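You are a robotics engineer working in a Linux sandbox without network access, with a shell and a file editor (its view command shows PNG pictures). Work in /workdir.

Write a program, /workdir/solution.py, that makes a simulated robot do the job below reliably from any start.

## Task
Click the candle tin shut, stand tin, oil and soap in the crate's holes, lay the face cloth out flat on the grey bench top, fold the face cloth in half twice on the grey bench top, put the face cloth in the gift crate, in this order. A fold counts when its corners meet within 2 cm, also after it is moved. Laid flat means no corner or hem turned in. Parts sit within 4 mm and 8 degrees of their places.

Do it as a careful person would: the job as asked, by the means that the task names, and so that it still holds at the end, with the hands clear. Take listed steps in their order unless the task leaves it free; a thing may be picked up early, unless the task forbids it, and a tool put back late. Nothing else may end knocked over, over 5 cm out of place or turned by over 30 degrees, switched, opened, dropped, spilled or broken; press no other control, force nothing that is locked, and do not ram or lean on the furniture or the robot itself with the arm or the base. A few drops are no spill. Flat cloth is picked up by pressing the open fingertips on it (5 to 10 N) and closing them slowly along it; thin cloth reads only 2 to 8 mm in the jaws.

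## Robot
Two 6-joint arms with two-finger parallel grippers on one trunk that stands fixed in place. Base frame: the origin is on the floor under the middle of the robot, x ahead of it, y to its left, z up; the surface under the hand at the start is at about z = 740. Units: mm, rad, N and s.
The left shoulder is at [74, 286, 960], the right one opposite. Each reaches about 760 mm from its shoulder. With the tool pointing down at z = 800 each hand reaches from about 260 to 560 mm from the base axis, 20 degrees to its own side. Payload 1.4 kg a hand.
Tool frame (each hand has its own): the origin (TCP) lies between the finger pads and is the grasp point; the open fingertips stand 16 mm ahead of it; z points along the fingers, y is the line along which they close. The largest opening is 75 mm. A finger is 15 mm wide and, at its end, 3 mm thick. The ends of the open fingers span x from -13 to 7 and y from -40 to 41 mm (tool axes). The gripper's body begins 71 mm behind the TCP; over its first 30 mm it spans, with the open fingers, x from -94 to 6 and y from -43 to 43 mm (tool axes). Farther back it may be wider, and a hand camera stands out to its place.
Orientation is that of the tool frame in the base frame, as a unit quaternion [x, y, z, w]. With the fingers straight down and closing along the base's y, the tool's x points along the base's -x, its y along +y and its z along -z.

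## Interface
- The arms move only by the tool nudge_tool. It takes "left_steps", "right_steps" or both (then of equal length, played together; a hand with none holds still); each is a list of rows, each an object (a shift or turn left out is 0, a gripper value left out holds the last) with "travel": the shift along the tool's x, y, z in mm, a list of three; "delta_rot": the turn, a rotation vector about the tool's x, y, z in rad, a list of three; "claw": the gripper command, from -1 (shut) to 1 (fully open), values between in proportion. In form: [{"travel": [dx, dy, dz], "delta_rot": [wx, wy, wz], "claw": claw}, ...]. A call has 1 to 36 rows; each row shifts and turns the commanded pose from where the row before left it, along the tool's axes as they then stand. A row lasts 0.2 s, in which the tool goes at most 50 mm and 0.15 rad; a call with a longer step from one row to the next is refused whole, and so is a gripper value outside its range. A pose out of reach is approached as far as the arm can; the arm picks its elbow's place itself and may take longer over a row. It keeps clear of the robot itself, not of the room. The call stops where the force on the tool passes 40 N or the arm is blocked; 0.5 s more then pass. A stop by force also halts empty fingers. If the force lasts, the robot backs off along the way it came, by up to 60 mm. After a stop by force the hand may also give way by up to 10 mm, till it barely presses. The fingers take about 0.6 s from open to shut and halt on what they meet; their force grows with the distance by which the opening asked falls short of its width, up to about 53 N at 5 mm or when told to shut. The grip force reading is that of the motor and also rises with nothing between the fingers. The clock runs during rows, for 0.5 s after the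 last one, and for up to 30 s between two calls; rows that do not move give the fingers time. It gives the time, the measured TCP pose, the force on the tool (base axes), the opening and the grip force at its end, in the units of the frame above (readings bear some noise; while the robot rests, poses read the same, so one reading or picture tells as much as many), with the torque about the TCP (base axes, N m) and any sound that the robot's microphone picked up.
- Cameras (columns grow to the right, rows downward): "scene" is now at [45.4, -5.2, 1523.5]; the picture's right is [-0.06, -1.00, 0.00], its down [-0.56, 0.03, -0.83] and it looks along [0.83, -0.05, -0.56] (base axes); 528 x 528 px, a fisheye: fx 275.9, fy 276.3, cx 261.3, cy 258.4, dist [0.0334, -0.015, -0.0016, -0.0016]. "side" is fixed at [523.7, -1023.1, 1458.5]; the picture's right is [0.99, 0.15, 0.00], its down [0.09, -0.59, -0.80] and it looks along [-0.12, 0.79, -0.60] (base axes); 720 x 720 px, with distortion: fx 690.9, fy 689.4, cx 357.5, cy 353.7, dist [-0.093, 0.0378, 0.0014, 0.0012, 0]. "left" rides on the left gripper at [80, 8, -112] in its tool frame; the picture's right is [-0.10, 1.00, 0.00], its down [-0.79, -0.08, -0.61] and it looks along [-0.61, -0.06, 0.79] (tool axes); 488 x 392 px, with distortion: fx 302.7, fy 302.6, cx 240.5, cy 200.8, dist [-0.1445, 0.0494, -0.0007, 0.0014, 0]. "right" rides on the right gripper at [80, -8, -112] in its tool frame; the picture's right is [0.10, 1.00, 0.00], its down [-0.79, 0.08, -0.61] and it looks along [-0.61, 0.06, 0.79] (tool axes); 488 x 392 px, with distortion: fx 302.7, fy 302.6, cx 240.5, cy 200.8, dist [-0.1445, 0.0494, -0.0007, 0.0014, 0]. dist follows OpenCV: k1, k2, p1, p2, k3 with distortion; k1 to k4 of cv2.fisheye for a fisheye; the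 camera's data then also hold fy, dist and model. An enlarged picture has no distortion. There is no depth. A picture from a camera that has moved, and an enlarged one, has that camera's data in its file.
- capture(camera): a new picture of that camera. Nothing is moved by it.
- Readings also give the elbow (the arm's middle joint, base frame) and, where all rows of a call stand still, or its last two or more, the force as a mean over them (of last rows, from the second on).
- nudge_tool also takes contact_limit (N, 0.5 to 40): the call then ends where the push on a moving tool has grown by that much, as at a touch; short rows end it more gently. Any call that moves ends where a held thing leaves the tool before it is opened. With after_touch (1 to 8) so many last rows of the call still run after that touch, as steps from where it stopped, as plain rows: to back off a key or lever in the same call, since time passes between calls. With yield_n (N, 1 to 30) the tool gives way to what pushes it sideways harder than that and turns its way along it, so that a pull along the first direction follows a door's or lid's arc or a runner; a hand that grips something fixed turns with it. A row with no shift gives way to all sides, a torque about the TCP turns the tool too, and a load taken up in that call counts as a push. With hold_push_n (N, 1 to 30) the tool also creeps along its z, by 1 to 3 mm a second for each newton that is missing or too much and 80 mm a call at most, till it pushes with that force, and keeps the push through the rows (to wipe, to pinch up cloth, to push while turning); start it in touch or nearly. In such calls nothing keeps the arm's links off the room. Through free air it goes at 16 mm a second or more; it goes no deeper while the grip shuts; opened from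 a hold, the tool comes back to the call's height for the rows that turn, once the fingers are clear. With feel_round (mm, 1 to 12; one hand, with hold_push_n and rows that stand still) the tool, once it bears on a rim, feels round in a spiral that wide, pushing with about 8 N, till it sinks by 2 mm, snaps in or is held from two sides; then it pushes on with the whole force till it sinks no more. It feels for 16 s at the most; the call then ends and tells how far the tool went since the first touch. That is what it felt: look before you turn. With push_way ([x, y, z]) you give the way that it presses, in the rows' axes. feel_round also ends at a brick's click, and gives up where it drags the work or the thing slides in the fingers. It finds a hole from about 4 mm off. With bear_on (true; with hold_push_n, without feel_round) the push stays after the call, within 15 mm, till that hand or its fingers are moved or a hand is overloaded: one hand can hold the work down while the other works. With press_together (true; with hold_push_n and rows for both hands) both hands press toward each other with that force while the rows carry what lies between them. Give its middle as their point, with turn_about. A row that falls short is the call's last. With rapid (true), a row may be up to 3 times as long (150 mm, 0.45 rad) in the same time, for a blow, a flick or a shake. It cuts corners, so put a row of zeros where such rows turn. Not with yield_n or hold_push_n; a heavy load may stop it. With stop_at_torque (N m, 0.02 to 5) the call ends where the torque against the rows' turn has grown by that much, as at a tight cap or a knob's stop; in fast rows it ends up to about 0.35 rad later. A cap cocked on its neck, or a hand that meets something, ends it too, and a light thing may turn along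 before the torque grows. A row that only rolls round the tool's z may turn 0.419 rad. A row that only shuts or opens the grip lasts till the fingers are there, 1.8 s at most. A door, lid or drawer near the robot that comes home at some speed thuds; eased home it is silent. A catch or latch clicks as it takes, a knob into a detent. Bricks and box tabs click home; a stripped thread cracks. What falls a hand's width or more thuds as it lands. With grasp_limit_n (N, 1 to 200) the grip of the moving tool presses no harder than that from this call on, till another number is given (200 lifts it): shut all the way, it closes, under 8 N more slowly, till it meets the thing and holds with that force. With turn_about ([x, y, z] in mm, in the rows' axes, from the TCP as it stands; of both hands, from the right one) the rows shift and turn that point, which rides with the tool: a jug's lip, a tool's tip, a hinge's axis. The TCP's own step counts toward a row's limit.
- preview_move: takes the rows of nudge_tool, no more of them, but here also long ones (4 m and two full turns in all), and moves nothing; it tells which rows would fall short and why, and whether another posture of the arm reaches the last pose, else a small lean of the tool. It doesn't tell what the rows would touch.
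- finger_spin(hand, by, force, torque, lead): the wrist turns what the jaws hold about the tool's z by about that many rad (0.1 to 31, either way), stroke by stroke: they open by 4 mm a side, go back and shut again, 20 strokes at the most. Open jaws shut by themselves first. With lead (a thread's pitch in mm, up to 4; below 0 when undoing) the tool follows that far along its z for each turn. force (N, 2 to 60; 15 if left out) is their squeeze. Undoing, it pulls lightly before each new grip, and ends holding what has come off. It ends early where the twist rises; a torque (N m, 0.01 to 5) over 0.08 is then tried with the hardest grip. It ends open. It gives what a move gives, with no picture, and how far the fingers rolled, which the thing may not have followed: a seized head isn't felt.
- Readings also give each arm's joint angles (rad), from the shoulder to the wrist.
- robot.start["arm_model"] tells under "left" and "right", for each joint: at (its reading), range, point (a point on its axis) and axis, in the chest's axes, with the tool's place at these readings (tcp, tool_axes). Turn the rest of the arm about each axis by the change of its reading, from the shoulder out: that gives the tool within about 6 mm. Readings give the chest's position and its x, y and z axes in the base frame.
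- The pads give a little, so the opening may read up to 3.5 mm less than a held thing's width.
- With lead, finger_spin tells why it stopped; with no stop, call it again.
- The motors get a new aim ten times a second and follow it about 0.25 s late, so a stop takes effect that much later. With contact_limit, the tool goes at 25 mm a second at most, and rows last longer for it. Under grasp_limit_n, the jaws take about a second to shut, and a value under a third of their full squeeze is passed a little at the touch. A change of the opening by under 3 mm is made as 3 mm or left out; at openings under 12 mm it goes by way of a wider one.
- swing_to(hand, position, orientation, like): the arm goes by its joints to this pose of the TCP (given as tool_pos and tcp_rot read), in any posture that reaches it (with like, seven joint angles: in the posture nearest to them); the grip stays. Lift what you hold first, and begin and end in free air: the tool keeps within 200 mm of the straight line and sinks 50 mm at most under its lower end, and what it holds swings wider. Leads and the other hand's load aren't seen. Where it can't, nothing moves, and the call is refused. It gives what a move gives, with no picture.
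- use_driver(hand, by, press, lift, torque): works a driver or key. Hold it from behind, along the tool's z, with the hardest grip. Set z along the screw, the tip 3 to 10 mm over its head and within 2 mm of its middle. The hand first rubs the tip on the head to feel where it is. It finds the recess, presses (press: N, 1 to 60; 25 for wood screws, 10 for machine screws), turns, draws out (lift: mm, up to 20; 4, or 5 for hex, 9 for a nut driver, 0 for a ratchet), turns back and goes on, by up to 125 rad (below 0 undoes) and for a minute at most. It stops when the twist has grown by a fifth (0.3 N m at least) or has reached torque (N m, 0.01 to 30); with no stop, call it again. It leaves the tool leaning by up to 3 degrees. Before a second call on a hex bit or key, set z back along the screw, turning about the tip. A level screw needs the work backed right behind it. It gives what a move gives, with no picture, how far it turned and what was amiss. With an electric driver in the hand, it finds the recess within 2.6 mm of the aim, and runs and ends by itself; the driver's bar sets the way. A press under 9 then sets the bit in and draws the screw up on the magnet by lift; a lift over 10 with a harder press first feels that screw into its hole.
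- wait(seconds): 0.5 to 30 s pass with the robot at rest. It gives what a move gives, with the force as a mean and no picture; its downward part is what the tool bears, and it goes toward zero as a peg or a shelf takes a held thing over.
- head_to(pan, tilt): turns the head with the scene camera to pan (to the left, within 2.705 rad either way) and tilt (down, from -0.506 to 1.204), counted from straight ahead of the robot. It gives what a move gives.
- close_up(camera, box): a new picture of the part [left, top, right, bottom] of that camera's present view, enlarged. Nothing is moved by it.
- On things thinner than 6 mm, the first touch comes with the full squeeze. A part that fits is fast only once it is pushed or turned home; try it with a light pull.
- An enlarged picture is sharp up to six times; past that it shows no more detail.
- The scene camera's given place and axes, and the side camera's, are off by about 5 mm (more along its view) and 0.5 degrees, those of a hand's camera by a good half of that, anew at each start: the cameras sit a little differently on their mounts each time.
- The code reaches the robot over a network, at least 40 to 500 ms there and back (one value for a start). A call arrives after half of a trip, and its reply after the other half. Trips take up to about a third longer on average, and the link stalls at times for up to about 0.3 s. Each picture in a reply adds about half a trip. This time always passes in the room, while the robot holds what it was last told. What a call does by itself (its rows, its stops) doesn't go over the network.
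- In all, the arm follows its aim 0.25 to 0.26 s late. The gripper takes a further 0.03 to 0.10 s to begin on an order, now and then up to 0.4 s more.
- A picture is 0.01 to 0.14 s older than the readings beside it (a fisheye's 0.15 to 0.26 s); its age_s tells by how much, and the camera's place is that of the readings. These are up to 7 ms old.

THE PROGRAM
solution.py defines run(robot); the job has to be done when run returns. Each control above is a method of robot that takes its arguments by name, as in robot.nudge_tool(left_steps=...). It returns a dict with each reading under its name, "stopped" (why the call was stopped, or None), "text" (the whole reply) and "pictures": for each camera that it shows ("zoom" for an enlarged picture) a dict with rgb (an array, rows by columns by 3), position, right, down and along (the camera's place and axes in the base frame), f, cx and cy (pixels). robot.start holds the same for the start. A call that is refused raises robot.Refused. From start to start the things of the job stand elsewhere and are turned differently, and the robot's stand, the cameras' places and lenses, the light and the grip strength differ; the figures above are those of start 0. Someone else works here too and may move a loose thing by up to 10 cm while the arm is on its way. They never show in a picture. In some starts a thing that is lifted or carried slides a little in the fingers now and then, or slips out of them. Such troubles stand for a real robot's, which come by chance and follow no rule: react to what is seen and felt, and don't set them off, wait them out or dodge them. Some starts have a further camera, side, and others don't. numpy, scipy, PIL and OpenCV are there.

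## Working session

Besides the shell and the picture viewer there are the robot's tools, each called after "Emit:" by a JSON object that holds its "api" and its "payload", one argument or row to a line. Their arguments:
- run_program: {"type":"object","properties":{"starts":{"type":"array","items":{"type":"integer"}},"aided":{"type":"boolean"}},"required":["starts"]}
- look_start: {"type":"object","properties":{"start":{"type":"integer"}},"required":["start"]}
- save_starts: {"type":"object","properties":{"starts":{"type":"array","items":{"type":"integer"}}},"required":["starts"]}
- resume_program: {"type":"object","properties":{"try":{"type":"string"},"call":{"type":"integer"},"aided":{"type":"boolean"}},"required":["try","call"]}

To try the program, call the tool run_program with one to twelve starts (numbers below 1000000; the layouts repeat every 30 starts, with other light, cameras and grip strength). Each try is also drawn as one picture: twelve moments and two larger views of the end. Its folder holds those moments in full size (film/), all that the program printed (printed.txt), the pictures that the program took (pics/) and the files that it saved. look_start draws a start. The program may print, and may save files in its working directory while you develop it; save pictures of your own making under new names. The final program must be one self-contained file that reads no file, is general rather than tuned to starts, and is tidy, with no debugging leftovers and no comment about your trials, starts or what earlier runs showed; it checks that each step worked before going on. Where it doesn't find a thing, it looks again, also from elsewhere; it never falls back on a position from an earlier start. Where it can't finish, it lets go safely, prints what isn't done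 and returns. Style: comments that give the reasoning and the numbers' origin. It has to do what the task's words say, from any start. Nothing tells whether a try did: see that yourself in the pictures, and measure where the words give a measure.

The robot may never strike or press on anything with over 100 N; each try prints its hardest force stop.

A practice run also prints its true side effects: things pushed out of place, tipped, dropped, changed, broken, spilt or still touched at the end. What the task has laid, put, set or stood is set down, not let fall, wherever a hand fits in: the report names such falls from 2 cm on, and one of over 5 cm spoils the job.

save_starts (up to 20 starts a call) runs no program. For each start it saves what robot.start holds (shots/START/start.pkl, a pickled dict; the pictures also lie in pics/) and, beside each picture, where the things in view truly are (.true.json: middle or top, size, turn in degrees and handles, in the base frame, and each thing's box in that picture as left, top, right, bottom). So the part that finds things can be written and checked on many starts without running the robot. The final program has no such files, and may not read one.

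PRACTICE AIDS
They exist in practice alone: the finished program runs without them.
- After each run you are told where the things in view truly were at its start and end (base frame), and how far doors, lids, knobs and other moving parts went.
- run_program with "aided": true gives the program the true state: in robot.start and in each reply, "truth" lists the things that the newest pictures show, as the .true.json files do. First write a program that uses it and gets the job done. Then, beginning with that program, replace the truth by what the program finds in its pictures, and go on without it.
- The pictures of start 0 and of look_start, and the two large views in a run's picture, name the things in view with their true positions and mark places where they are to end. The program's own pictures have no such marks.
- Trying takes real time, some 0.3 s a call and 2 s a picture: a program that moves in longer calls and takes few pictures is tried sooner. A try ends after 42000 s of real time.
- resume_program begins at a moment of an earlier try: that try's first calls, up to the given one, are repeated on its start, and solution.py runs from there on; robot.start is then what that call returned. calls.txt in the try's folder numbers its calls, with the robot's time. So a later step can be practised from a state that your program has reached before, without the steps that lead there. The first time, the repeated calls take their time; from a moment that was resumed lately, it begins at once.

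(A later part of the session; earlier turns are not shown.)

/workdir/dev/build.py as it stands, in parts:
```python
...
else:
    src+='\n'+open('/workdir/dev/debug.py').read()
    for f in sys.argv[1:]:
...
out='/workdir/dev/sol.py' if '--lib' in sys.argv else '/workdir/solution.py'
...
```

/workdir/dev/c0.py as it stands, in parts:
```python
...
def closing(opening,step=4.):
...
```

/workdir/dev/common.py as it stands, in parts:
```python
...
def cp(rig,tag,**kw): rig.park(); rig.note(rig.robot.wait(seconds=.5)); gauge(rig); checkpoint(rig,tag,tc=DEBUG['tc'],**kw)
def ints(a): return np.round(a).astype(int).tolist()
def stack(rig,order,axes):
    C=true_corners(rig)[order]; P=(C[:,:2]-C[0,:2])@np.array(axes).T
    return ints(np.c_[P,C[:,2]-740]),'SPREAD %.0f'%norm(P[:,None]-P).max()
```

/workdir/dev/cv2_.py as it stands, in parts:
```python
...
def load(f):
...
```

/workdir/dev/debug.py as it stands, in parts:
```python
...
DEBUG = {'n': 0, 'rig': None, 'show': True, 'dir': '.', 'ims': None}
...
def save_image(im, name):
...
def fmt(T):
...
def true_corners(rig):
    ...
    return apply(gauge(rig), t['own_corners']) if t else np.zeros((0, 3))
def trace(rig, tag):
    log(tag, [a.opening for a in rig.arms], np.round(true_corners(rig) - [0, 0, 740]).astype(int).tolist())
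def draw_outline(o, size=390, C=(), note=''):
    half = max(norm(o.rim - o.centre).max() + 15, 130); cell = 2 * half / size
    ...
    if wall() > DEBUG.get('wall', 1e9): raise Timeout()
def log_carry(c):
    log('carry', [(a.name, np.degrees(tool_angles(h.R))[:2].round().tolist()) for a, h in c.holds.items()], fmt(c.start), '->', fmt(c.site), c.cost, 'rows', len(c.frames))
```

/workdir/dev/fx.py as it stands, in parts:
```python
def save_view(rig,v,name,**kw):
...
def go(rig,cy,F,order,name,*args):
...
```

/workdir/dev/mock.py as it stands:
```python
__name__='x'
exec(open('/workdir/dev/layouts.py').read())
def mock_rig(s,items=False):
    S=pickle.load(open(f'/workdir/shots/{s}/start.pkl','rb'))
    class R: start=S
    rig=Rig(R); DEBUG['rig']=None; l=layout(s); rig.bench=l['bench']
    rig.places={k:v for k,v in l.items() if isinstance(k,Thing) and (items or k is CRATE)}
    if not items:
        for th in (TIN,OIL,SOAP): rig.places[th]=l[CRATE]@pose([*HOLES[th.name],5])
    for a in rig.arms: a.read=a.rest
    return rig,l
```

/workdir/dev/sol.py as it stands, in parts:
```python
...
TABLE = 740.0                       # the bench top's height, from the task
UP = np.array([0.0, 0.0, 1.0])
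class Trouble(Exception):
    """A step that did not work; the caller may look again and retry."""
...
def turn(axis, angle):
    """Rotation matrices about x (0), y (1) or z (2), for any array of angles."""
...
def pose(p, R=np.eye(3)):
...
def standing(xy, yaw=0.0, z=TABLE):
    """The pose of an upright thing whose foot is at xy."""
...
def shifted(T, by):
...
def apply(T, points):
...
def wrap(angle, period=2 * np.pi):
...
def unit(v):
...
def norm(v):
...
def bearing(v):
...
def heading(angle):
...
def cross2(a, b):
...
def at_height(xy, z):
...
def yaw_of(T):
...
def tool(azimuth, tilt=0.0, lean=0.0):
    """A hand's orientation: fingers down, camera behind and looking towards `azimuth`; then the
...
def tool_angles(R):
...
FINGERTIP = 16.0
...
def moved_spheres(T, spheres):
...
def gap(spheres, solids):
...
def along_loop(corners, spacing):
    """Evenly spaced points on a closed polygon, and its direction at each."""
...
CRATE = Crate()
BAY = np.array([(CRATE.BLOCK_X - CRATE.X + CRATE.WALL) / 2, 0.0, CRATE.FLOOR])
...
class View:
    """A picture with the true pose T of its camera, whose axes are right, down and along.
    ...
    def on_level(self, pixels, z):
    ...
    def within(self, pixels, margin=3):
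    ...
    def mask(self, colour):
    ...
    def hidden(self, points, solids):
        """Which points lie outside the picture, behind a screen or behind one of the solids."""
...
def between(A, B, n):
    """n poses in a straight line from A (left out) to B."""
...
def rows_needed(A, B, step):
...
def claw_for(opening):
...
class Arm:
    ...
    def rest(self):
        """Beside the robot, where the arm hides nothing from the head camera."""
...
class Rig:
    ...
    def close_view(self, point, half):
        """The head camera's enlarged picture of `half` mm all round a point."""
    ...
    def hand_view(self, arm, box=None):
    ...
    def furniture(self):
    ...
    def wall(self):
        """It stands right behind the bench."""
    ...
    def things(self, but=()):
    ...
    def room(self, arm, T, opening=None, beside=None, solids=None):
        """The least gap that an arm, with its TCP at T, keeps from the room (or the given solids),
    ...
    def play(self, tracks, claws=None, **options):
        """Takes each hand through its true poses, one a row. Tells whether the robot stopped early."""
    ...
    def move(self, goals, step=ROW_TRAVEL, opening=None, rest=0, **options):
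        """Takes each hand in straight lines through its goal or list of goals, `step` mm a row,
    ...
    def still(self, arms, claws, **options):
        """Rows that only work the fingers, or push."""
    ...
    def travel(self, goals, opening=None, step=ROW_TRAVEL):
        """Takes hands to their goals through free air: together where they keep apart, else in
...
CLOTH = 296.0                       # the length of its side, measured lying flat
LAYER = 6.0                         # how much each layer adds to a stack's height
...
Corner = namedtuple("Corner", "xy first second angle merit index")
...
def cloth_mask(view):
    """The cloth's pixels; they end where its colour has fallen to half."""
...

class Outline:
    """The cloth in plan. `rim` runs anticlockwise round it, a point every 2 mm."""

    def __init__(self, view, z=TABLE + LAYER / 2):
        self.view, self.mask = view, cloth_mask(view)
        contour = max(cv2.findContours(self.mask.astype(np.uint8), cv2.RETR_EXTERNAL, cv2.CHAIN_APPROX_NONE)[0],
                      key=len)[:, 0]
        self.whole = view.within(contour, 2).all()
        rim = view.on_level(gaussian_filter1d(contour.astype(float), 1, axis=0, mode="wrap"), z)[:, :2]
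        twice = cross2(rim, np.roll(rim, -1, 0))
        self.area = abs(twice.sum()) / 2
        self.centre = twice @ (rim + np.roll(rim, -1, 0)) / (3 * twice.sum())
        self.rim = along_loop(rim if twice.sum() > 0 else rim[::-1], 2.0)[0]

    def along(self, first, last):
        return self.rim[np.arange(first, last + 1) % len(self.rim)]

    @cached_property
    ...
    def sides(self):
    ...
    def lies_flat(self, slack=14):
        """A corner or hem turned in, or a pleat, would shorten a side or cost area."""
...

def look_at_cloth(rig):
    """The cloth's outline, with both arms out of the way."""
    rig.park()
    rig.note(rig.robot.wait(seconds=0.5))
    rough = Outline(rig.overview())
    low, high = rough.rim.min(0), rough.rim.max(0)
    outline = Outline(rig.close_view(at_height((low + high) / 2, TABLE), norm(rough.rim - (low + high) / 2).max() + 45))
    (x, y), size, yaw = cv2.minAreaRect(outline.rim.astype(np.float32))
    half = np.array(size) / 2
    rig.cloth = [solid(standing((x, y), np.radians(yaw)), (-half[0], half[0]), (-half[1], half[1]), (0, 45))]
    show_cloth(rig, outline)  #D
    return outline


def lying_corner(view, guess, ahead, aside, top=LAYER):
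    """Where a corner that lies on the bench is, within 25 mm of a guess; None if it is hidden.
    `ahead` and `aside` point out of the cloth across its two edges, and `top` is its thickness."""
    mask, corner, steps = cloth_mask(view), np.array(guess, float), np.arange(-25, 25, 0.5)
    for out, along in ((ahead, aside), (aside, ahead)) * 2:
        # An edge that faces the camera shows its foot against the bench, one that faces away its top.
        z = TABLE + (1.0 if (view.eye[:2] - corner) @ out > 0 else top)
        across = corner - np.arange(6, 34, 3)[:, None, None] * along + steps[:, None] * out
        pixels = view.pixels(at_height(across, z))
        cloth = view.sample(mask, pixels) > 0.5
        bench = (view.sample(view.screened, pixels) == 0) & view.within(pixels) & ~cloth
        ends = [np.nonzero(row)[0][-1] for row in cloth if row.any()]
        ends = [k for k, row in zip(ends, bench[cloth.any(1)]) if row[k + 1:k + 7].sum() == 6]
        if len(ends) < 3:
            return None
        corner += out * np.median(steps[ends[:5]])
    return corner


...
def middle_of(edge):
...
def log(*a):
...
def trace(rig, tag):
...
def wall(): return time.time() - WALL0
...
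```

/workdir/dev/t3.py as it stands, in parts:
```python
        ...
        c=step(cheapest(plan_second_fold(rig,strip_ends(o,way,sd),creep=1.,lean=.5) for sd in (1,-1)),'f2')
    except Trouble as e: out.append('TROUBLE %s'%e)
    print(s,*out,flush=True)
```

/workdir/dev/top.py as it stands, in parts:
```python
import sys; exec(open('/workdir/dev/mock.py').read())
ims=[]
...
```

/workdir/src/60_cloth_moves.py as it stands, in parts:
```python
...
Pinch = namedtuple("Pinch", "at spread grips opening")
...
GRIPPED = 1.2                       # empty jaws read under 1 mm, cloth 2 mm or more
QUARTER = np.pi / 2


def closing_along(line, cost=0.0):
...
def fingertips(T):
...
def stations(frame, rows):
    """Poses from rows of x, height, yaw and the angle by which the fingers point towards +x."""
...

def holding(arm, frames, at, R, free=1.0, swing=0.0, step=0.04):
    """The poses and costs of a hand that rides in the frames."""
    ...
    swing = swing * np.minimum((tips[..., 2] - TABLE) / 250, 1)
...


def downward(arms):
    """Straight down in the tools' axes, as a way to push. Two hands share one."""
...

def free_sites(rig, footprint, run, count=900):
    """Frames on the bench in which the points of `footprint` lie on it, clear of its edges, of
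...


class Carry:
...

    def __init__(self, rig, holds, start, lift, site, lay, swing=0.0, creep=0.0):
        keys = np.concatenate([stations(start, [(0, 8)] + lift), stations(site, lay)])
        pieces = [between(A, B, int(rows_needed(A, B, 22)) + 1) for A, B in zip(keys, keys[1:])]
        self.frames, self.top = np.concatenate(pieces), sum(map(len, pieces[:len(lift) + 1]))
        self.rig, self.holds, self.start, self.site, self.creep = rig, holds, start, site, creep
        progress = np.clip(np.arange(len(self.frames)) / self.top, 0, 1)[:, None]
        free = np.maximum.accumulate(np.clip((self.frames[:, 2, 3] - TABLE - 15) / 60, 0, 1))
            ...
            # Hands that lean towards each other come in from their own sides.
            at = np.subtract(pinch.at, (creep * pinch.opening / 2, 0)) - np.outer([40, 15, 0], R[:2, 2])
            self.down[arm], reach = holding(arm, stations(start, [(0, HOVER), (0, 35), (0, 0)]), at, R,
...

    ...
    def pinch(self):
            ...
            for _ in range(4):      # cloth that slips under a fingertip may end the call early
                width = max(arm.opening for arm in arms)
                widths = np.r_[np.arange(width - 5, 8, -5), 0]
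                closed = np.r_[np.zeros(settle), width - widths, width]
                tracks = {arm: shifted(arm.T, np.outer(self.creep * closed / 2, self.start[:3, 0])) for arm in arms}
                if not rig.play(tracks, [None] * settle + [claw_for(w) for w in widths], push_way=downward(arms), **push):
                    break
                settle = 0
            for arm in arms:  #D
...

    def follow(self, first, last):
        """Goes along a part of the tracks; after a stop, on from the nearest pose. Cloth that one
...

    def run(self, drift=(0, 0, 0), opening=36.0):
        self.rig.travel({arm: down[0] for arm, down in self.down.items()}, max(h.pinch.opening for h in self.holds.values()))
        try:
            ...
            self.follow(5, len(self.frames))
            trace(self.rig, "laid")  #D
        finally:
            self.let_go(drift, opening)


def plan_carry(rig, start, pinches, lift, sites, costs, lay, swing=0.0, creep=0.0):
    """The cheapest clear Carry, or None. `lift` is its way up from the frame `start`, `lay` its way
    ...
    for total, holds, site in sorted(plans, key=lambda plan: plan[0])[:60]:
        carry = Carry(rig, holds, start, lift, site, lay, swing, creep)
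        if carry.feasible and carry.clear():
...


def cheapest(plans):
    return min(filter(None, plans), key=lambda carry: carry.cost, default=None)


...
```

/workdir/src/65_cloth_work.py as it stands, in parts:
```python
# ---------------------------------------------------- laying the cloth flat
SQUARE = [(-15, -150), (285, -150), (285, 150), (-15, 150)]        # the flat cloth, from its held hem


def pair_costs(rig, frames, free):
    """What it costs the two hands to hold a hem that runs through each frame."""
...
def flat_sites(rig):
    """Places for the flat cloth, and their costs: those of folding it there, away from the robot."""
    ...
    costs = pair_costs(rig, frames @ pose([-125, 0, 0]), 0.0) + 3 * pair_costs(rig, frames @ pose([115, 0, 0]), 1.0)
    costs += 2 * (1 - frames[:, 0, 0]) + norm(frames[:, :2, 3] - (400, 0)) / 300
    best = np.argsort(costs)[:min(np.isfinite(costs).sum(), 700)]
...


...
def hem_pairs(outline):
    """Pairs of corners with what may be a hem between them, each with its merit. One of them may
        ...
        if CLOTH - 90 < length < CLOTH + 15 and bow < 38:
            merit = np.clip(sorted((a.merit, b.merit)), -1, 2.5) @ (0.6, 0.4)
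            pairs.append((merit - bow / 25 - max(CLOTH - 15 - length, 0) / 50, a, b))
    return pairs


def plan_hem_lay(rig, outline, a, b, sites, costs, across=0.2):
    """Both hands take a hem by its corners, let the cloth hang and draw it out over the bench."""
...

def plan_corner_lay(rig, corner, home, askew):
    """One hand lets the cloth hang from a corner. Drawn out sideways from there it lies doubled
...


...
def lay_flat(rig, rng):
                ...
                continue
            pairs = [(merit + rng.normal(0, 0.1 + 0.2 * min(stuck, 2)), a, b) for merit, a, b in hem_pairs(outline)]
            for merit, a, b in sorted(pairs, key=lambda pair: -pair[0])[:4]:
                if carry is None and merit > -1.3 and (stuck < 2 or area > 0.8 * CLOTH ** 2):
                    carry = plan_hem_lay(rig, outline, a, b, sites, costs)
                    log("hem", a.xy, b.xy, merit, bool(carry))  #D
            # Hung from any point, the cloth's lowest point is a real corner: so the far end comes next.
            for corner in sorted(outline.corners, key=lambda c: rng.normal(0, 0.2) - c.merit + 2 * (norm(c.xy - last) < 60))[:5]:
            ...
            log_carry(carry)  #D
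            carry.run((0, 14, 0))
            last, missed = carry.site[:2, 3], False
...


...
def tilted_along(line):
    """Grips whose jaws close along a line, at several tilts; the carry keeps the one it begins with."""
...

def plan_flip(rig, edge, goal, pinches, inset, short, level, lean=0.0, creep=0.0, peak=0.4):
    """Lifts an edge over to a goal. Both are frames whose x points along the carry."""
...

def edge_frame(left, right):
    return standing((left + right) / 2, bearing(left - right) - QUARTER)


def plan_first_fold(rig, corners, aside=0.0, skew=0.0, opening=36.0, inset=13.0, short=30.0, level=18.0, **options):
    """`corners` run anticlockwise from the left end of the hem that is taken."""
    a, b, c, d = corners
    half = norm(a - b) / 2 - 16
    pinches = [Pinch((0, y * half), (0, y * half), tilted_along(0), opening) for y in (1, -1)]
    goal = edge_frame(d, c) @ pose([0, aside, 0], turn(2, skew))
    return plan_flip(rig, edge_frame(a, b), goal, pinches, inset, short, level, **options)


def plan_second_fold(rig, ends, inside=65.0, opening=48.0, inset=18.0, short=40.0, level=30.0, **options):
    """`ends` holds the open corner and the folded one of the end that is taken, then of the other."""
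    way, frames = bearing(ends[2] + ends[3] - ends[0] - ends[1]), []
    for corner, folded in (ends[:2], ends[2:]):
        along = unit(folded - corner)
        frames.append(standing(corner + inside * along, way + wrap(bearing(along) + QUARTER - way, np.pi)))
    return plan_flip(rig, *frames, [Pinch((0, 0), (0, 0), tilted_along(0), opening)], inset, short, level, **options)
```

```bash
cd /workdir; python3 - <<'EOF'
import re
p='src/55_cloth_sight.py'; s=open(p).read()
s=s.replace('''    """The cloth in plan. `rim` runs anticlockwise round it, a point every 2 mm."""

    def __init__(self, view, z=TABLE + LAYER / 2):
        self.view, self.mask = view, cloth_mask(view)
        contour = max(cv2.findContours(self.mask.astype(np.uint8), cv2.RETR_EXTERNAL, cv2.CHAIN_APPROX_NONE)[0],
                      key=len)[:, 0]
        self.whole = view.within(contour, 2).all()
        rim = view.on_level(gaussian_filter1d(contour.astype(float), 1, axis=0, mode="wrap"), z)[:, :2]
''','''    """The cloth in plan, for a stack of so many layers. `rim` runs anticlockwise round it, a point
    every 2 mm. Its foot lies where the picture's outline, cast on its bottom and on its top, overlaps."""

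    def __init__(self, view, layers=1, floor=TABLE):
        self.view, self.mask = view, cloth_mask(view)
        contour = border(self.mask)
        self.whole = view.within(contour, 2).all()
        casts = [view.on_level(contour, floor + z)[:, :2] for z in (1, layers * LAYER - 1)]
        low = casts[0].min(0) - 5
        shape = np.ceil(np.minimum(casts[0].max(0) + 5 - low, 1000) * 2).astype(int)[::-1]
        foot, top = [cv2.fillPoly(np.zeros(shape, np.uint8), [np.int32((cast - low) * 16)], 1, shift=3) for cast in casts]
        rim = border(foot & top) / 2 + low
''')
s=s.replace('''class Outline:''','''def border(mask):
    """The smoothed outline of a mask's largest part."""
    contours = cv2.findContours(mask.astype(np.uint8), cv2.RETR_EXTERNAL, cv2.CHAIN_APPROX_NONE)[0]
    return gaussian_filter1d(max(contours, key=len)[:, 0].astype(float), 1.5, axis=0, mode="wrap")


class Outline:''')
s=s.replace('''def look_at_cloth(rig):''','''def look_at_cloth(rig, layers=1, floor=TABLE):''')
s=s.replace('''norm(rough.rim - (low + high) / 2).max() + 45))''','''norm(rough.rim - (low + high) / 2).max() + 45),
                      layers, floor)''')
s=s.replace('''within 25 mm of a guess; None if it is hidden.
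    `ahead` and `aside` point out of the cloth across its two edges, and `top` is its thickness."""''','''within 25 mm of a guess. `ahead` and `aside` point out
    of the cloth across its two edges, and `top` is its thickness. A hidden edge stays as guessed."""''')
s=s.replace('''        if len(ends) < 3:
            return None
        corner += out * np.median(steps[ends[:5]])''','''        if len(ends) >= 3:
            corner += out * np.median(steps[ends[:5]])''')
open(p,'w').write(s)
EOF
python3 dev/build.py --lib; cat > dev/v4.py <<'EOF'
exec(open('/workdir/dev/sol.py').read())
import glob
E=[]
for f in sorted(glob.glob('/workdir/runs/02[24]_*/dbg/*cloth.pkl')):
    P=pickle.load(open(f,'rb')); t=P['truth']
    if not t or t.get('lies_open',0)<.9: continue
    v=View(P,P['T'],P['bench']); o=Outline(v); C=P['C']; Q=o.rim[o.quad]; Q=np.roll(Q,-np.argmin([middle_of(e)[0] for e in o.edges]),0); e=np.array([q-C[np.argmin(norm(C[:,:2]-q)),:2] for q in Q])
    print(f[14:25],f[-13:-10],t['lies_open'],'%.3f'%(o.area/CLOTH**2),o.lies_flat(),o.sides.round(),norm(C-np.roll(C,-1,0)).round(),e.round().astype(int).tolist())
    if o.lies_flat(): E.append(e)
print(np.mean(E,0),np.std(E,0))
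EOF
python3 dev/v4.py
```

```text
/workdir/dev/sol.py 1727 lines
022_start10 018 0.9 0.901 False [299. 259. 293. 258.] [296. 230. 295. 229.] [[-31, 7], [-31, 4], [-1, 1], [-3, 0]]
022_start14 018 0.93 0.936 False [289. 260. 297. 297.] [290. 231. 297. 295.] [[-3, -2], [-31, -2], [-1, 1], [-1, 0]]
022_start14 019 1.0 1.006 False [295. 282. 295. 292.] [296. 282. 295. 293.] [[-4, -2], [-2, -1], [-2, 0], [-5, 0]]
022_start17 021 1.0 1.012 True [296. 296. 290. 292.] [297. 291. 292. 295.] [[-6, -3], [-3, -2], [-1, 1], [-4, -1]]
022_start20 018 0.92 0.916 False [286. 295. 299. 255.] [277. 294. 285. 251.] [[7, 10], [2, 2], [2, 0], [11, 14]]
022_start20 019 0.99 1.001 True [298. 285. 295. 284.] [297. 284. 285. 278.] [[4, 3], [2, 2], [3, 2], [12, 12]]
022_start21 017 0.97 0.986 True [286. 296. 290. 287.] [287. 291. 295. 287.] [[6, 3], [3, 2], [2, 0], [6, 0]]
022_start21 024 1.0 1.010 True [292. 299. 293. 295.] [296. 292. 297. 290.] [[7, 3], [3, 1], [4, 1], [8, 0]]
022_start22 018 0.94 0.948 False [293. 260. 299. 292.] [294. 239. 299. 290.] [[-1, 0], [-22, 1], [0, 1], [2, 1]]
022_start22 019 0.99 1.011 True [298. 285. 295. 298.] [298. 284. 291. 295.] [[0, 0], [-1, 1], [0, -1], [4, 3]]
022_start26 019 0.94 0.940 False [289. 294. 259. 297.] [293. 244. 299. 289.] [[5, 4], [-13, -1], [2, 1], [4, 0]]
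022_start26 021 1.0 1.025 True [298. 296. 296. 293.] [298. 295. 296. 291.] [[4, 2], [1, 3], [2, 0], [6, 0]]
022_start37 017 1.0 1.020 True [297. 294. 295. 295.] [298. 296. 296. 296.] [[3, 2], [3, 2], [1, 2], [1, 1]]
022_start4/ 017 0.99 1.001 False [297. 291. 293. 282.] [296. 292. 293. 284.] [[5, 3], [3, 2], [2, 2], [3, 1]]
022_start40 017 0.98 1.002 True [297. 298. 288. 291.] [297. 284. 291. 296.] [[-2, 0], [-2, -1], [1, 0], [-1, 1]]
022_start6/ 017 1.0 1.017 True [299. 288. 291. 296.] [299. 287. 291. 297.] [[4, 1], [1, 1], [3, 1], [2, 1]]
022_start6/ 022 0.98 1.001 True [291. 300. 282. 293.] [299. 281. 294. 292.] [[4, 2], [1, 1], [3, 0], [3, 0]]
022_start7/ 017 1.0 1.002 True [296. 287. 293. 294.] [298. 289. 294. 294.] [[3, 0], [3, 1], [1, 1], [2, -1]]
024_start10 018 1.0 1.021 True [292. 296. 295. 295.] [296. 293. 297. 291.] [[-3, -2], [-1, -2], [1, 2], [-2, 0]]
024_start14 018 0.98 0.995 False [293. 298. 250. 293.] [270. 250. 293. 295.] [[-2, -1], [-3, -30], [-2, 0], [-4, 0]]
024_start14 019 0.99 1.001 True [298. 284. 291. 292.] [298. 284. 294. 293.] [[-3, -1], [-1, 0], [-1, 2], [-4, 0]]
024_start17 018 1.0 1.018 True [294. 296. 292. 297.] [295. 290. 298. 293.] [[-5, -2], [-2, -3], [0, 1], [-3, -1]]
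024_start20 017 0.94 0.957 False [297. 294. 228. 293.] [298. 295. 220. 243.] [[4, 1], [2, 3], [0, 0], [59, 16]]
024_start20 018 0.93 0.936 False [296. 259. 296. 280.] [295. 238. 282. 278.] [[4, 2], [-20, 0], [1, 1], [7, 15]]
024_start22 017 0.99 1.006 False [296. 257. 296. 296.] [281. 250. 296. 298.] [[2, 0], [-8, -16], [1, 1], [0, 1]]
024_start22 018 1.0 1.010 True [297. 286. 295. 292.] [299. 286. 296. 292.] [[0, -1], [0, 0], [0, 1], [0, 0]]
024_start26 017 1.0 1.016 False [300. 294. 300. 268.] [299. 294. 272. 258.] [[4, 2], [1, 2], [1, 0], [19, 27]]
024_start26 018 0.93 0.945 False [297. 295. 262. 295.] [294. 241. 297. 297.] [[4, 2], [-19, -3], [2, 2], [4, -1]]
024_start26 019 1.0 1.016 True [288. 297. 296. 294.] [298. 295. 295. 288.] [[4, 2], [1, 3], [2, 0], [4, -1]]
024_start37 017 1.0 1.021 True [296. 292. 295. 297.] [297. 293. 295. 296.] [[2, 1], [2, 2], [0, 1], [2, 1]]
024_start4/ 017 0.99 1.002 False [298. 280. 293. 294.] [296. 283. 293. 291.] [[5, 3], [4, 1], [1, 0], [7, 0]]
024_start40 019 1.0 1.031 True [293. 297. 294. 298.] [295. 295. 297. 291.] [[-2, 0], [-1, -2], [-2, 1], [0, 2]]
024_start6/ 019 0.9 0.907 False [296. 265. 294. 254.] [293. 226. 297. 263.] [[3, 2], [4, 0], [7, -28], [2, 1]]
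024_start6/ 020 0.92 0.936 False [271. 283. 294. 292.] [288. 293. 292. 253.] [[4, 2], [3, -16], [1, -1], [4, 0]]
024_start7/ 020 1.0 1.011 True [294. 292. 294. 296.] [296. 292. 293. 299.] [[4, 2], [0, 2], [1, 1], [2, -2]]
[[1.3 0.6]
 [0.5 0.5]
 [1.1 0.8]
 [2.  0.6]] [[3.6 1.7]
 [1.9 1.8]
 [1.5 0.8]
 [4.1 2.9]]
```

```bash
cd /workdir; python3 - <<'EOF'
p='src/60_cloth_moves.py'; s=open(p).read()
s=s.replace('''    def __init__(self, rig, holds, start, lift, site, lay, swing=0.0, creep=0.0):
        keys = np.concatenate([stations(start, [(0, 8)] + lift), stations(site, lay)])
        pieces = [between(A, B, int(rows_needed(A, B, 22)) + 1) for A, B in zip(keys, keys[1:])]
        self.frames, self.top = np.concatenate(pieces), sum(map(len, pieces[:len(lift) + 1]))
        self.rig, self.holds, self.start, self.site, self.creep = rig, holds, start, site, creep
''','''    def __init__(self, rig, holds, start, lift, site, lay, swing=0.0):
        self.rig, self.holds, self.start, self.site = rig, holds, start, site
        self.frames, self.top = course(start, [(0, 8)] + lift, site, lay)
''')
s=s.replace('''at = np.subtract(pinch.at, (creep * pinch.opening / 2, 0)) - np.outer''','''at = pinch.at - np.outer''')
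s=s.replace('''def holding(''','''def course(start, lift, site, lay):
    """Frames in small steps up from the start and down onto the site, and how many lead up to over the site."""
    keys = np.concatenate([stations(start, lift), stations(site, lay)])
    pieces = [between(A, B, int(rows_needed(A, B, 22)) + 1) for A, B in zip(keys, keys[1:])]
    return np.concatenate(pieces), sum(map(len, pieces[:len(lift)]))


def holding(''')
s=s.replace('''                width = max(arm.opening for arm in arms)
                widths = np.r_[np.arange(width - 5, 8, -5), 0]
                closed = np.r_[np.zeros(settle), width - widths, width]
                tracks = {arm: shifted(arm.T, np.outer(self.creep * closed / 2, self.start[:3, 0])) for arm in arms}
                if not rig.play(tracks, [None] * settle + [claw_for(w) for w in widths], push_way=downward(arms), **push):
                    break
''','''                if not rig.still(arms, [None] * settle + closing(arms), push_way=downward(arms), **push)["stopped"]:
                    break
''')
s=s.replace('''def free_sites(''','''def closing(arms):
    """Gripper commands that shut the fingers slowly, by 5 mm a row."""
    return [claw_for(w) for w in np.r_[np.arange(max(arm.opening for arm in arms) - 5, 8, -5), 0]]


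def free_sites(''')
s=s.replace('''    def run(self, drift=(0, 0, 0), opening=36.0):
''','''    def run(self, drift=(0, 0, 0), opening=36.0, aim=lambda: None):
''')
s=s.replace('''            trace(self.rig, "laid")  #D
''','''            aim()
            trace(self.rig, "laid")  #D
''')
s=s.replace('lay, swing=0.0, creep=0.0):\n    """The cheapest','lay, swing=0.0):\n    """The cheapest').replace('site, lay, swing, creep)','site, lay, swing)')
s=s.replace('''def cheapest(plans):''','''class Scoop(Carry):
    """A move of the folded cloth, held by its faces. A pinch from above rolls its layers against
    each other; here the hand leans far over and its lower finger slides under the edge instead."""

    def __init__(self, rig, arm, R, start, opening, lean, slide):
        self.rig, self.arm, self.R, self.start, self.opening = rig, arm, R, start, opening
        self.holds = {arm: None}
        self.gape = (opening / 2 + 3) * heading(lean)       # from the lower fingertip to midway between both
        self.way_in = self.riding(stations(start, [tuple(tip + self.gape) + (0, lean)
                                                   for tip in np.array([(-30, 70), (-14, 6), (slide, 0)])]))
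        self.shut = (slide + self.gape[0], self.gape[1], 0, lean)

    def riding(self, frames):
        T = frames @ pose(-FINGERTIP * self.R[:, 2], self.R)
        return shifted(T, 6 * abs(T[..., 2:3, 0]) * UP)      # the tip is 12 mm wide

    def lead(self, lift, site, lay):
        """Plans the way on from the grip. It ends with the fingers drawn out backward."""
        self.frames, self.top = course(self.start, lift, site, lay)
        self.site, self.tracks = site, {self.arm: self.riding(self.frames)}
        back = np.sign(self.frames[-1, :3, 2] @ site[:3, 0]) * site[:3, 0]
        self.way_out = np.array([0 * UP, 22 * back + 14 * UP, 40 * back + 60 * UP])
        return self

    def ways(self):
        track = self.tracks[self.arm]
        return (self.way_in, self.opening), (track[::2], 8.0), (shifted(track[-1], self.way_out), RELEASE)

    def slack(self):
        return min(self.arm.slack(way).min() for way, _ in self.ways())

    def clear(self):
        rig, arm = self.rig, self.arm
        for way, opening in self.ways():
            hand = arm.hand(opening)
            if (rig.room(arm, way, opening, rig.other(arm).rest, rig.things() + [rig.wall()]).min() < 3
                    or gap(moved_spheres(way, hand[hand[:, 2] < -20]), rig.furniture()).min() < 3):
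                return False
        return True

    def pinch(self):
        rig, arm = self.rig, self.arm
        rig.travel({arm: self.way_in[0]}, self.opening)
        rig.move({arm: self.way_in[1]}, 16)
        by = (self.way_in[2] - self.way_in[1])[:3, 3] * (1, 1, 0)
        track = np.concatenate([[arm.T] * 6, between(arm.T, shifted(arm.T, by), int(norm(by) / 4.5))])
        trace(rig, "down")  #D
        rig.play({arm: track}, hold_push_n=2.0, push_way=downward([arm]))
        trace(rig, "slid")  #D
        rig.still([arm], closing([arm]))
        if arm.opening < GRIPPED:
            raise Trouble("the cloth's edge could not be taken up")

    def let_go(self):
        arm = self.arm
        track = [arm.T] * 4 + [T for a, b in zip(self.way_out, self.way_out[1:])
                               for T in between(shifted(arm.T, a), shifted(arm.T, b), 4)]
        self.rig.play({arm: track}, [claw_for(w) for w in np.linspace(min(arm.opening + 5, RELEASE), RELEASE, 4)])


def plan_scoop(rig, start, sites, lift, lay, opening, lean, slide):
    """The clear Scoop that keeps its joints the farthest from their stops, or None."""
    plans = []
    for arm, way, tilt in product(rig.arms, (QUARTER, -QUARTER), (-0.2, 0, 0.25, 0.5, 0.75)):
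        def scoop():
            return Scoop(rig, arm, tool(way, tilt), start, opening, lean, slide)
        if arm.slack(scoop().way_in).min() > 0.08:
            for site in sites:
                plan = scoop().lead([scoop().shut] + lift, site, lay)
                plan.cost = 0.3 * abs(tilt) - min(plan.slack(), 0.4)
                plans += [plan] * int(plan.slack() > 0.08)
    return next((plan for plan in sorted(plans, key=lambda plan: plan.cost) if plan.clear()), None)


def cheapest(plans):''')
s=s.replace('''QUARTER = np.pi / 2
''','''RELEASE = 30.0                      # an opening that frees four layers
QUARTER = np.pi / 2
''',1)
open(p,'w').write(s)

p='src/65_cloth_work.py'; s=open(p).read()
s=s.replace('''def plan_corner_lay(''','''def plan_turn_over(rig, a, b, sites, costs):
    """Takes a hem of the open cloth and lays it out upside down. The hem's flap then lies on top,
    where it unrolls by itself, and the next hem to be taken is the other one."""
    start = edge_frame(a.xy, b.xy) @ pose([INSET, 0, 0])
    half = norm(b.xy - a.xy) / 2 - 16
    pinches = [Pinch((0, side * half), (0, side * (half + 2)), closing_along(0), 36.0) for side in (1, -1)]
    lay = [(-315, 320), (-310, 275), (-255, 230), (-178, 155), (-105, 82), (-52, 36), (-20, 20), (0, 14)]
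    sites = sites @ pose([29, 0, 0], turn(2, np.pi))
    swerve = abs(wrap(yaw_of(sites) - yaw_of(start)))
    return plan_carry(rig, start, pinches, [(5, 40), (50, 180), (60, 315)], sites, costs + 0.5 * swerve, lay, 0.3)


def plan_corner_lay(''')
s=s.replace('''            merit = np.clip(sorted((a.merit, b.merit)), -1, 2.5) @ (0.6, 0.4)
''','''            merit = np.clip(sorted((a.merit, b.merit)), -1, 2.5) @ (0.6, 0.4)
            if outline.area > 0.8 * CLOTH ** 2:
                merit -= abs(a.angle - QUARTER) + abs(b.angle - QUARTER)
''')
s=s.replace('''SQUARE = [(-15, -150), (285, -150), (285, 150), (-15, 150)]        # the flat cloth, from its held hem
''','''SQUARE = [(-15, -150), (285, -150), (285, 150), (-15, 150)]        # the flat cloth, from its held hem
INSET = 13.0            # a pinch this far from a hem has its outer finger on the bench beside it
UNROLL = (12, 3, 4)     # the drift with which such a pinch is let go
''')
s=s.replace("norm(frames[:, :2, 3] - (400, 0)) / 300","norm(frames[:, :2, 3] - (400, 100)) / 200")
s=s.replace('''            pairs = [(merit + rng.normal(0, 0.1 + 0.2 * min(stuck, 2)), a, b) for merit, a, b in hem_pairs(outline)]
            for merit, a, b in sorted(pairs, key=lambda pair: -pair[0])[:4]:
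                if carry is None and merit > -1.3 and (stuck < 2 or area > 0.8 * CLOTH ** 2):
                    carry = plan_hem_lay(rig, outline, a, b, sites, costs)
                    log("hem", a.xy, b.xy, merit, bool(carry))  #D
''','''            opened, drift = area > 0.8 * CLOTH ** 2, (0, 14, 0)
            pairs = [(merit + rng.normal(0, 0.1 + 0.2 * min(stuck, 2)) - 2 * (norm((a.xy + b.xy) / 2 - last) < 90), a, b)
                     for merit, a, b in hem_pairs(outline)]
            for merit, a, b in sorted(pairs, key=lambda pair: -pair[0])[:4]:
                if carry is None and opened and merit > -1.3:
                    carry = plan_turn_over(rig, a, b, sites, costs)
                    drift = UNROLL if carry else drift
                    log("turn over", a.xy, b.xy, merit, bool(carry))  #D
                if carry is None and merit > -1.3 and (stuck < 2 or opened):
                    carry = plan_hem_lay(rig, outline, a, b, sites, costs)
                    log("hem", a.xy, b.xy, merit, bool(carry))  #D
''')
s=s.replace("carry.run((0, 14, 0))","carry.run(drift)")
i=s.index('def plan_flip(')
s=s[:i]+'''def edge_frame(left, right):
    return standing((left + right) / 2, bearing(left - right) - QUARTER)


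def near_first(outline):
    """The four corners, anticlockwise from the left end of the edge that is nearest to the robot."""
    return np.roll(outline.rim[outline.quad], -np.argmin([middle_of(edge)[0] for edge in outline.edges]), 0)


def plan_flip(rig, start, site, pinches, level):
    """Lifts an edge over to a site, in an arc so low that it does not drag the rest."""
    span = norm(site[:2, 3] - start[:2, 3])
    lift = [(0.1 * span, 30), (0.28 * span, 0.29 * span), (0.5 * span, 0.4 * span)]
    lay = [(-0.28 * span, 0.29 * span + level / 2), (-0.1 * span, level + 25), (0, level)]
    return plan_carry(rig, start, pinches, lift, site[None], np.zeros(1), lay)


def fold_once(rig, outline, aside=0.0, drift=UNROLL):
    """Both hands carry the near hem over to the far one. The pinch drags the cloth by a varying
    amount, so each hand looks at its far corner before it lets go."""
    a, b, c, d = near_first(outline)
    half = norm(a - b) / 2 - 16
    pinches = [Pinch((0, y * half), (0, y * (half + 1)), tilted_along(0), 36.0) for y in (1, -1)]
    carry = plan_flip(rig, edge_frame(a, b) @ pose([INSET, 0, 0]), edge_frame(d, c) @ pose([-60, aside, 0]), pinches, 18)
    if carry is None:
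        raise Trouble("the hands cannot fold the cloth where it lies")
    ahead, left = carry.site[:2, 0], carry.site[:2, 1]

    def aim():
        misses = []
        for arm, corner in zip(rig.arms, (d, c)):
            view = rig.hand_view(arm)
            corner = lying_corner(view, corner - 11 * ahead, ahead, arm.side * left)
            save_view(rig, view, "f1_hand", corner=corner)  #D
            # The unrolled corner comes to lie 40 mm ahead of the fingertips and 15 mm outside them.
            misses.append(np.array([ahead, left]) @ (corner - fingertips(arm.T)[:2]) - (40, 15 * arm.side - aside))
        misses = np.array(misses)
        log("aim", misses.ravel())  #D
        sideways = misses[:, 1].mean()
        misses[:, 1] = sideways + np.clip(misses[:, 1] - sideways, -2, 2)       # the hem does not stretch
        rig.move({arm: shifted(arm.T, at_height(miss @ (ahead, left), 0)) for arm, miss in zip(rig.arms, misses)}, 5)

    watch(rig, carry, "f1", edge_frame(d, c), (a, b, c, d))  #D
    carry.run(drift, aim=aim)


def plan_second_fold(rig, outline, side, inside=70.0, slide=30.0):
    """Plans to carry the strip's left end (side +1) or right end (-1) over to the other. Gives the
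    plan, and the open corners at the end that is taken and at the other."""
    a, b, c, d = near_first(outline)
    taken, other, near = (d, c, a) if side > 0 else (c, d, b)
    hem = standing(taken, bearing(other - taken))
    start = hem @ pose([0, -side * inside, 0])
    site = start @ pose([norm(other - taken) - 25, 0, 0])
    for back in (0.6, 0.4, 0.2, 0.0):       # leaning back at the end, as far as the arm reaches
        plan = plan_scoop(rig, start, [site], *turning_over(norm(other - taken) - 25, back), 44.0, 1.05, slide)
        if plan:
            plan.back, plan.cost = back, plan.cost - back
            return plan, taken, other
    return None, taken, other


def turning_over(span, back):
    """The rows that lift a scooped edge, from 20 mm within it, and that lay it down upside down."""
    return ([(20, 26, 0, 1.05), (0.16 * span, 55, 0, 0.75), (0.32 * span, 88, 0, 0.2), (0.52 * span, 105, 0, -0.5 * back)],
            [(-0.28 * span, 86, 0, -back), (-0.1 * span, 52, 0, -back), (0, 28, 0, -back)])


def fold_again(rig, scoop, taken, other, side, slack=6.0):
    """The finger shoves the strip before it gets under, so it is drawn taut again, and where its
    other end then lies tells how much of it is within the jaws."""
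    arm, start = scoop.arm, scoop.start
    ahead, outward = start[:2, 0], side * start[:2, 1]
    watch(rig, scoop, "f2", standing(other, yaw_of(start)))  #D
    try:
        scoop.pinch()
        trace(rig, "shut")  #D
        lift, lay = turning_over(norm(other - taken) - 25, scoop.back)
        rig.move({arm: scoop.riding(stations(start, [(8, 24, 0, 1.05)]))}, 8, rest=1)
        trace(rig, "taut")  #D
        view = rig.close_view(at_height(other - 60 * ahead, TABLE), 150)
        corner = lying_corner(view, other - 10 * ahead, ahead, outward, 2 * LAYER)
        save_view(rig, view, "f2_head", corner=corner)  #D
        within = norm(other - taken) - (corner - fingertips(arm.T)[:2]) @ ahead
        log("within", within, "corner moved", np.array([ahead, outward]) @ (corner - other))  #D
        site = shifted(start, at_height(corner - taken - (within + slack) * ahead, 0))
        scoop.lead(lift, site, lay).follow(0, None)
        trace(rig, "laid")  #D
    finally:
        scoop.let_go()


def plan_stow(rig, outline, side, sites, inside=60.0, lean=1.05, hang=0.35, last=0.7, push=0.0):
    """Takes the stack by its open end, which lies opposite to the side that was carried over."""
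    a, b, c, d = near_first(outline)
    corner, folded = (c, b) if side > 0 else (d, a)
    start = standing(corner + inside * unit(folded - corner), bearing(folded - corner) - side * QUARTER)
    lift = [(50, 55, 0, lean), (75, 125, 0, (lean + hang) / 2), (130, 200, 0, hang), (130, 255, 0, hang)]
    ahead = 45 * np.sin(hang) - 15          # how much farther ahead the leaning hand lets it hang
    lay = [(122 - ahead, 255, 0, hang), (122 - ahead, 175, 0, hang), (118 - ahead, 138, 0, hang),
           (85 - ahead / 2, 110, 0, (2 * hang + last) / 3), (45, 78, 0, last), (10 - push, 48, 0, last)]
    lay += [(-push, 30, 0, last)] * bool(push) + [(0, 24, 0, last)]
    sites = [site @ pose([-48, -side * (75 - inside), 0]) for site in sites]
    return plan_scoop(rig, start, sites, lift, lay, 50.0, lean, 38.0)


def stow(rig, scoop):
    try:
        scoop.pinch()
        trace(rig, "shut")  #D
        scoop.follow(0, scoop.top)
        trace(rig, "hung")  #D
        scoop.follow(scoop.top, None)
        trace(rig, "laid")  #D
    finally:
        scoop.let_go()
'''
open(p,'w').write(s)
EOF
grep -n "def follow" -A16 src/60_cloth_moves.py | head -20
```

```text
137:    def follow(self, first, last):
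138-        """Goes along a part of the tracks; after a stop, on from the nearest pose. Cloth that one
139-        hand loses early is put back, so that it keeps its shape."""
140-        for _ in range(4):
141-            stopped = self.rig.move({arm: track[first:last] for arm, track in self.tracks.items()}, 30)
142-            first += np.argmin(sum(norm(track[first:last, :3, 3] - arm.T[:3, 3]) for arm, track in self.tracks.items()))
143-            lost = [arm.opening < GRIPPED for arm in self.holds]
144-            if any(lost) and first < self.top:
145-                self.rig.move({arm: track[first::-1] for arm, track in self.tracks.items()}, 30)
146-            if all(lost) or any(lost) and first < self.top:
147-                raise Trouble("the cloth slipped out")
148-            if not stopped:
149-                return
150-        raise Trouble("the cloth could not be carried on")
151-
152-    def let_go(self, drift=(0, 0, 0), opening=36.0):
153-        """Opens the fingers while they drift on, apart and up, which draws out what the pinches had gathered."""
```

```bash
cd /workdir; sed -i 's/for back in (0.6, 0.4, 0.2, 0.0):/for back in (0.6, 0.4, 0.2, 0.02):/; s/taken, other, near = (d, c, a) if side > 0 else (c, d, b)/taken, other = (d, c) if side > 0 else (c, d)/' src/65_cloth_work.py
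python3 - <<'EOF'
p='/workdir/dev/debug.py'; s=open(p).read()
s=s.replace('''def log_carry(c):
''','''def log_carry(c):
    if isinstance(c, Scoop): return log('scoop', c.arm.name, np.degrees(tool_angles(c.R))[:2].round().tolist(), fmt(c.start), '->', fmt(c.site), c.cost, 'back', getattr(c, 'back', None), 'slack', c.slack())
''')
s=s.replace('''def trace(rig, tag):
    log(tag, [a.opening for a in rig.arms], np.round(true_corners(rig) - [0, 0, 740]).astype(int).tolist())
''','''def ints(a): return np.round(a).astype(int).tolist()
def save_view(rig, v, name, **kw):
    save_image(v.rgb.astype(np.uint8), name)
    pickle.dump(dict(rgb=v.rgb.astype(np.uint8), focal=v.focal, centre=v.centre, radial=v.radial, tangential=v.tangential, T=v.T, bench=rig.bench, crate=rig.places[CRATE], C=true_corners(rig), arms=[a.T for a in rig.arms], openings=[a.opening for a in rig.arms], **kw), open('dbg/%03d_%s.pkl' % (DEBUG['n'], name), 'wb'))
def watch(rig, carry, name, F, corners=None):
    log_carry(carry); C = true_corners(rig)
    if not len(C): return
    if corners is not None: DEBUG['idx'] = [int(np.argmin(norm(C[:, :2] - q))) for q in corners]
    ia, ib, ic, id_ = DEBUG['idx']; order = DEBUG['idx'] if name == 'f1' else [ic, ib, ia, id_] if DEBUG['side'] > 0 else [id_, ia, ib, ic]
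    DEBUG['frame'] = (F, order, name, sorted(carry.holds, key=lambda a: -a.side), carry); trace(rig, 'before')
def trace(rig, tag):
    if 'frame' not in DEBUG or not len(true_corners(rig)): return
    F, order, name, arms, carry = DEBUG['frame']
    if name == 'st' and tag in ('hung', 'laid', 'after'): F = carry.site
    C = apply(inv(F), true_corners(rig)[order]); P = C[:, :2]
    log('  T', name, tag, [a.opening for a in arms], ints(C), [ints(apply(inv(F), fingertips(a.T))) for a in arms] if tag != 'after' else
        'RES L %s R %s' % (ints(C[0] - C[3]), ints(C[1] - C[2])) if name == 'f1' else 'RES %s SPREAD %.0f' % (ints(P[1:] - P[0]), norm(P[:, None] - P).max()))
    if name + ' ' + tag in DEBUG.get('hand', ()): save_view(rig, rig.hand_view(arms[0]), name + '_hand_' + tag, F=F, order=order)
    if name + ' ' + tag in DEBUG.get('head', ()): save_view(rig, rig.close_view(fingertips(arms[0].T), 150), name + '_head_' + tag, F=F, order=order)
    if tag == 'after': del DEBUG['frame']
''')
open(p,'w').write(s)
EOF
cat > dev/t4.py <<'EOF'
exec(open('/workdir/dev/mock.py').read())
class Fake(Outline):
    def __init__(s,P):
        P=np.asarray(P)[:,:2]; P=P if cross2(P[1]-P[0],P[2]-P[1])>0 else P[::-1]; s.rim=along_loop(P,2.)[0]; s.centre=P.mean(0); s.area=abs(cross2(P,np.roll(P,-1,0)).sum())/2
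import sys
items=len(sys.argv)>2; log=lambda *a:0
def D(c): return None if c is None else '%s t%.2f b%s s%.2f y%d'%(c.arm.name[0],tool_angles(c.R)[1],getattr(c,'back','-'),c.slack(),np.degrees(yaw_of(c.site)))
if sys.argv[0].endswith('t4.py'):
  for s in eval(sys.argv[1]):
    rig,l=mock_rig(s,items); out=[]; t0=time.time()
    try:
        sites,costs=flat_sites(rig); site=sites[0]; o=Fake(apply(site,at_height(SQUARE,0))); a,b,c,d=near_first(o)
        out.append('centre %s yaw %d'%(o.centre.round(),np.degrees(yaw_of(edge_frame(a,b)))))
        K=lambda p:Corner(p,0,0,1.57,1,0); out.append('turn %s'%bool(plan_turn_over(rig,K(a),K(b),sites,costs)))
        strip=Fake([d,(a+d)/2,(b+c)/2,c])
        for side in (1,-1):
            p,taken,other=plan_second_fold(rig,strip,side); out.append('| %d f2 %s'%(side,D(p)))
            m=(c+d)/2; mm=(a+b+c+d)/4; st=Fake([m,mm,(b+c)/2,c] if side>0 else [d,(a+d)/2,mm,m])
            out.append('stow %s'%D(plan_stow(rig,st,side,[rig.places[CRATE]@pose(BAY,turn(2,k*QUARTER)) for k in range(4)])))
    except Trouble as e: out.append('TROUBLE %s'%e)
    print(s,*out,'bay',apply(rig.places[CRATE],BAY)[:2].round(),'%.0fs'%(time.time()-t0),flush=True)
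EOF
python3 dev/build.py --lib; python3 dev/t4.py "range(30)"
```

```text
/workdir/dev/sol.py 1936 lines
0 centre [489.  47.] yaw 0 turn True | 1 f2 None stow None | -1 f2 None stow None bay [ 582. -357.] 1s
1 centre [488.  36.] yaw -4 turn True | 1 f2 None stow None | -1 f2 None stow None bay [ 591. -339.] 1s
2 centre [401. 197.] yaw -4 turn True | 1 f2 l t0.75 b0.6 s0.39 y-94 stow None | -1 f2 None stow None bay [ 551. -104.] 1s
3 centre [396.  87.] yaw 4 turn True | 1 f2 l t0.75 b0.2 s0.32 y-86 stow None | -1 f2 None stow None bay [ 549. -360.] 1s
4 centre [434.  71.] yaw 0 turn True | 1 f2 l t0.75 b0.02 s0.48 y-89 stow None | -1 f2 None stow None bay [ 543. -297.] 1s
5 centre [395. 102.] yaw 5 turn True | 1 f2 l t0.75 b0.2 s0.32 y-84 stow None | -1 f2 None stow None bay [ 549. -398.] 1s
6 centre [395. 102.] yaw 5 turn True | 1 f2 l t0.75 b0.2 s0.32 y-84 stow None | -1 f2 None stow None bay [ 485. -339.] 1s
7 centre [405.  92.] yaw 3 turn True | 1 f2 l t0.75 b0.2 s0.37 y-86 stow None | -1 f2 None stow None bay [ 519. -391.] 1s
8 centre [362. 203.] yaw 0 turn False | 1 f2 None stow None | -1 f2 None stow None bay [685. -57.] 1s
9 centre [483.  73.] yaw 3 turn True | 1 f2 None stow None | -1 f2 None stow None bay [ 630. -487.] 1s
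10 centre [408.  91.] yaw 3 turn True | 1 f2 l t0.75 b0.2 s0.37 y-86 stow None | -1 f2 None stow None bay [ 556. -390.] 1s
11 centre [430.  81.] yaw 0 turn True | 1 f2 l t0.75 b0.2 s0.17 y-89 stow None | -1 f2 None stow None bay [ 530. -411.] 1s
12 centre [482. 200.] yaw 1 turn True | 1 f2 l t0.75 b0.6 s0.21 y-88 stow None | -1 f2 None stow None bay [661. -82.] 1s
13 centre [492.  99.] yaw 5 turn True | 1 f2 None stow None | -1 f2 None stow None bay [ 652. -207.] 1s
14 centre [387.  91.] yaw -5 turn True | 1 f2 l t0.75 b0.4 s0.47 y-95 stow None | -1 f2 None stow None bay [ 523. -395.] 1s
15 centre [408.  91.] yaw 3 turn True | 1 f2 l t0.75 b0.2 s0.37 y-86 stow None | -1 f2 None stow None bay [ 560. -437.] 1s
16 centre [396.  97.] yaw 4 turn True | 1 f2 l t0.75 b0.2 s0.33 y-85 stow None | -1 f2 None stow None bay [ 498. -308.] 1s
17 centre [440.  59.] yaw 0 turn True | 1 f2 l t0.75 b0.02 s0.33 y-90 stow None | -1 f2 None stow None bay [ 633. -435.] 1s
18 TROUBLE there is no room on the bench for the cloth within both hands' reach bay [714.  30.] 0s
19 TROUBLE there is no room on the bench for the cloth within both hands' reach bay [530. 338.] 0s
20 centre [430.  81.] yaw 0 turn True | 1 f2 l t0.75 b0.2 s0.17 y-89 stow None | -1 f2 None stow None bay [ 593. -391.] 1s
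21 centre [489.  47.] yaw 0 turn True | 1 f2 None stow None | -1 f2 None stow None bay [ 641. -414.] 1s
22 centre [408.  91.] yaw 3 turn True | 1 f2 l t0.75 b0.2 s0.37 y-86 stow None | -1 f2 None stow None bay [ 506. -531.] 1s
23 centre [440.  59.] yaw 0 turn True | 1 f2 l t0.75 b0.02 s0.33 y-90 stow None | -1 f2 None stow None bay [ 599. -442.] 1s
24 centre [397. 162.] yaw -8 turn False | 1 f2 None stow None | -1 f2 l t0.75 b0.4 s0.10 y81 stow None bay [695.   8.] 1s
25 centre [489.  47.] yaw 0 turn True | 1 f2 None stow None | -1 f2 None stow None bay [ 563. -370.] 1s
26 centre [489.  47.] yaw 0 turn True | 1 f2 None stow None | -1 f2 None stow None bay [ 684. -405.] 1s
27 centre [414. 141.] yaw -23 turn True | 1 f2 None stow None | -1 f2 l t0.75 b0.2 s0.36 y66 stow None bay [724.  -5.] 1s
28 centre [397. 100.] yaw -10 turn True | 1 f2 l t0.75 b0.6 s0.34 y-100 stow None | -1 f2 None stow None bay [ 475. -263.] 1s
29 centre [408.  91.] yaw 3 turn True | 1 f2 l t0.75 b0.2 s0.37 y-86 stow None | -1 f2 None stow None bay [ 506. -492.] 1s
```

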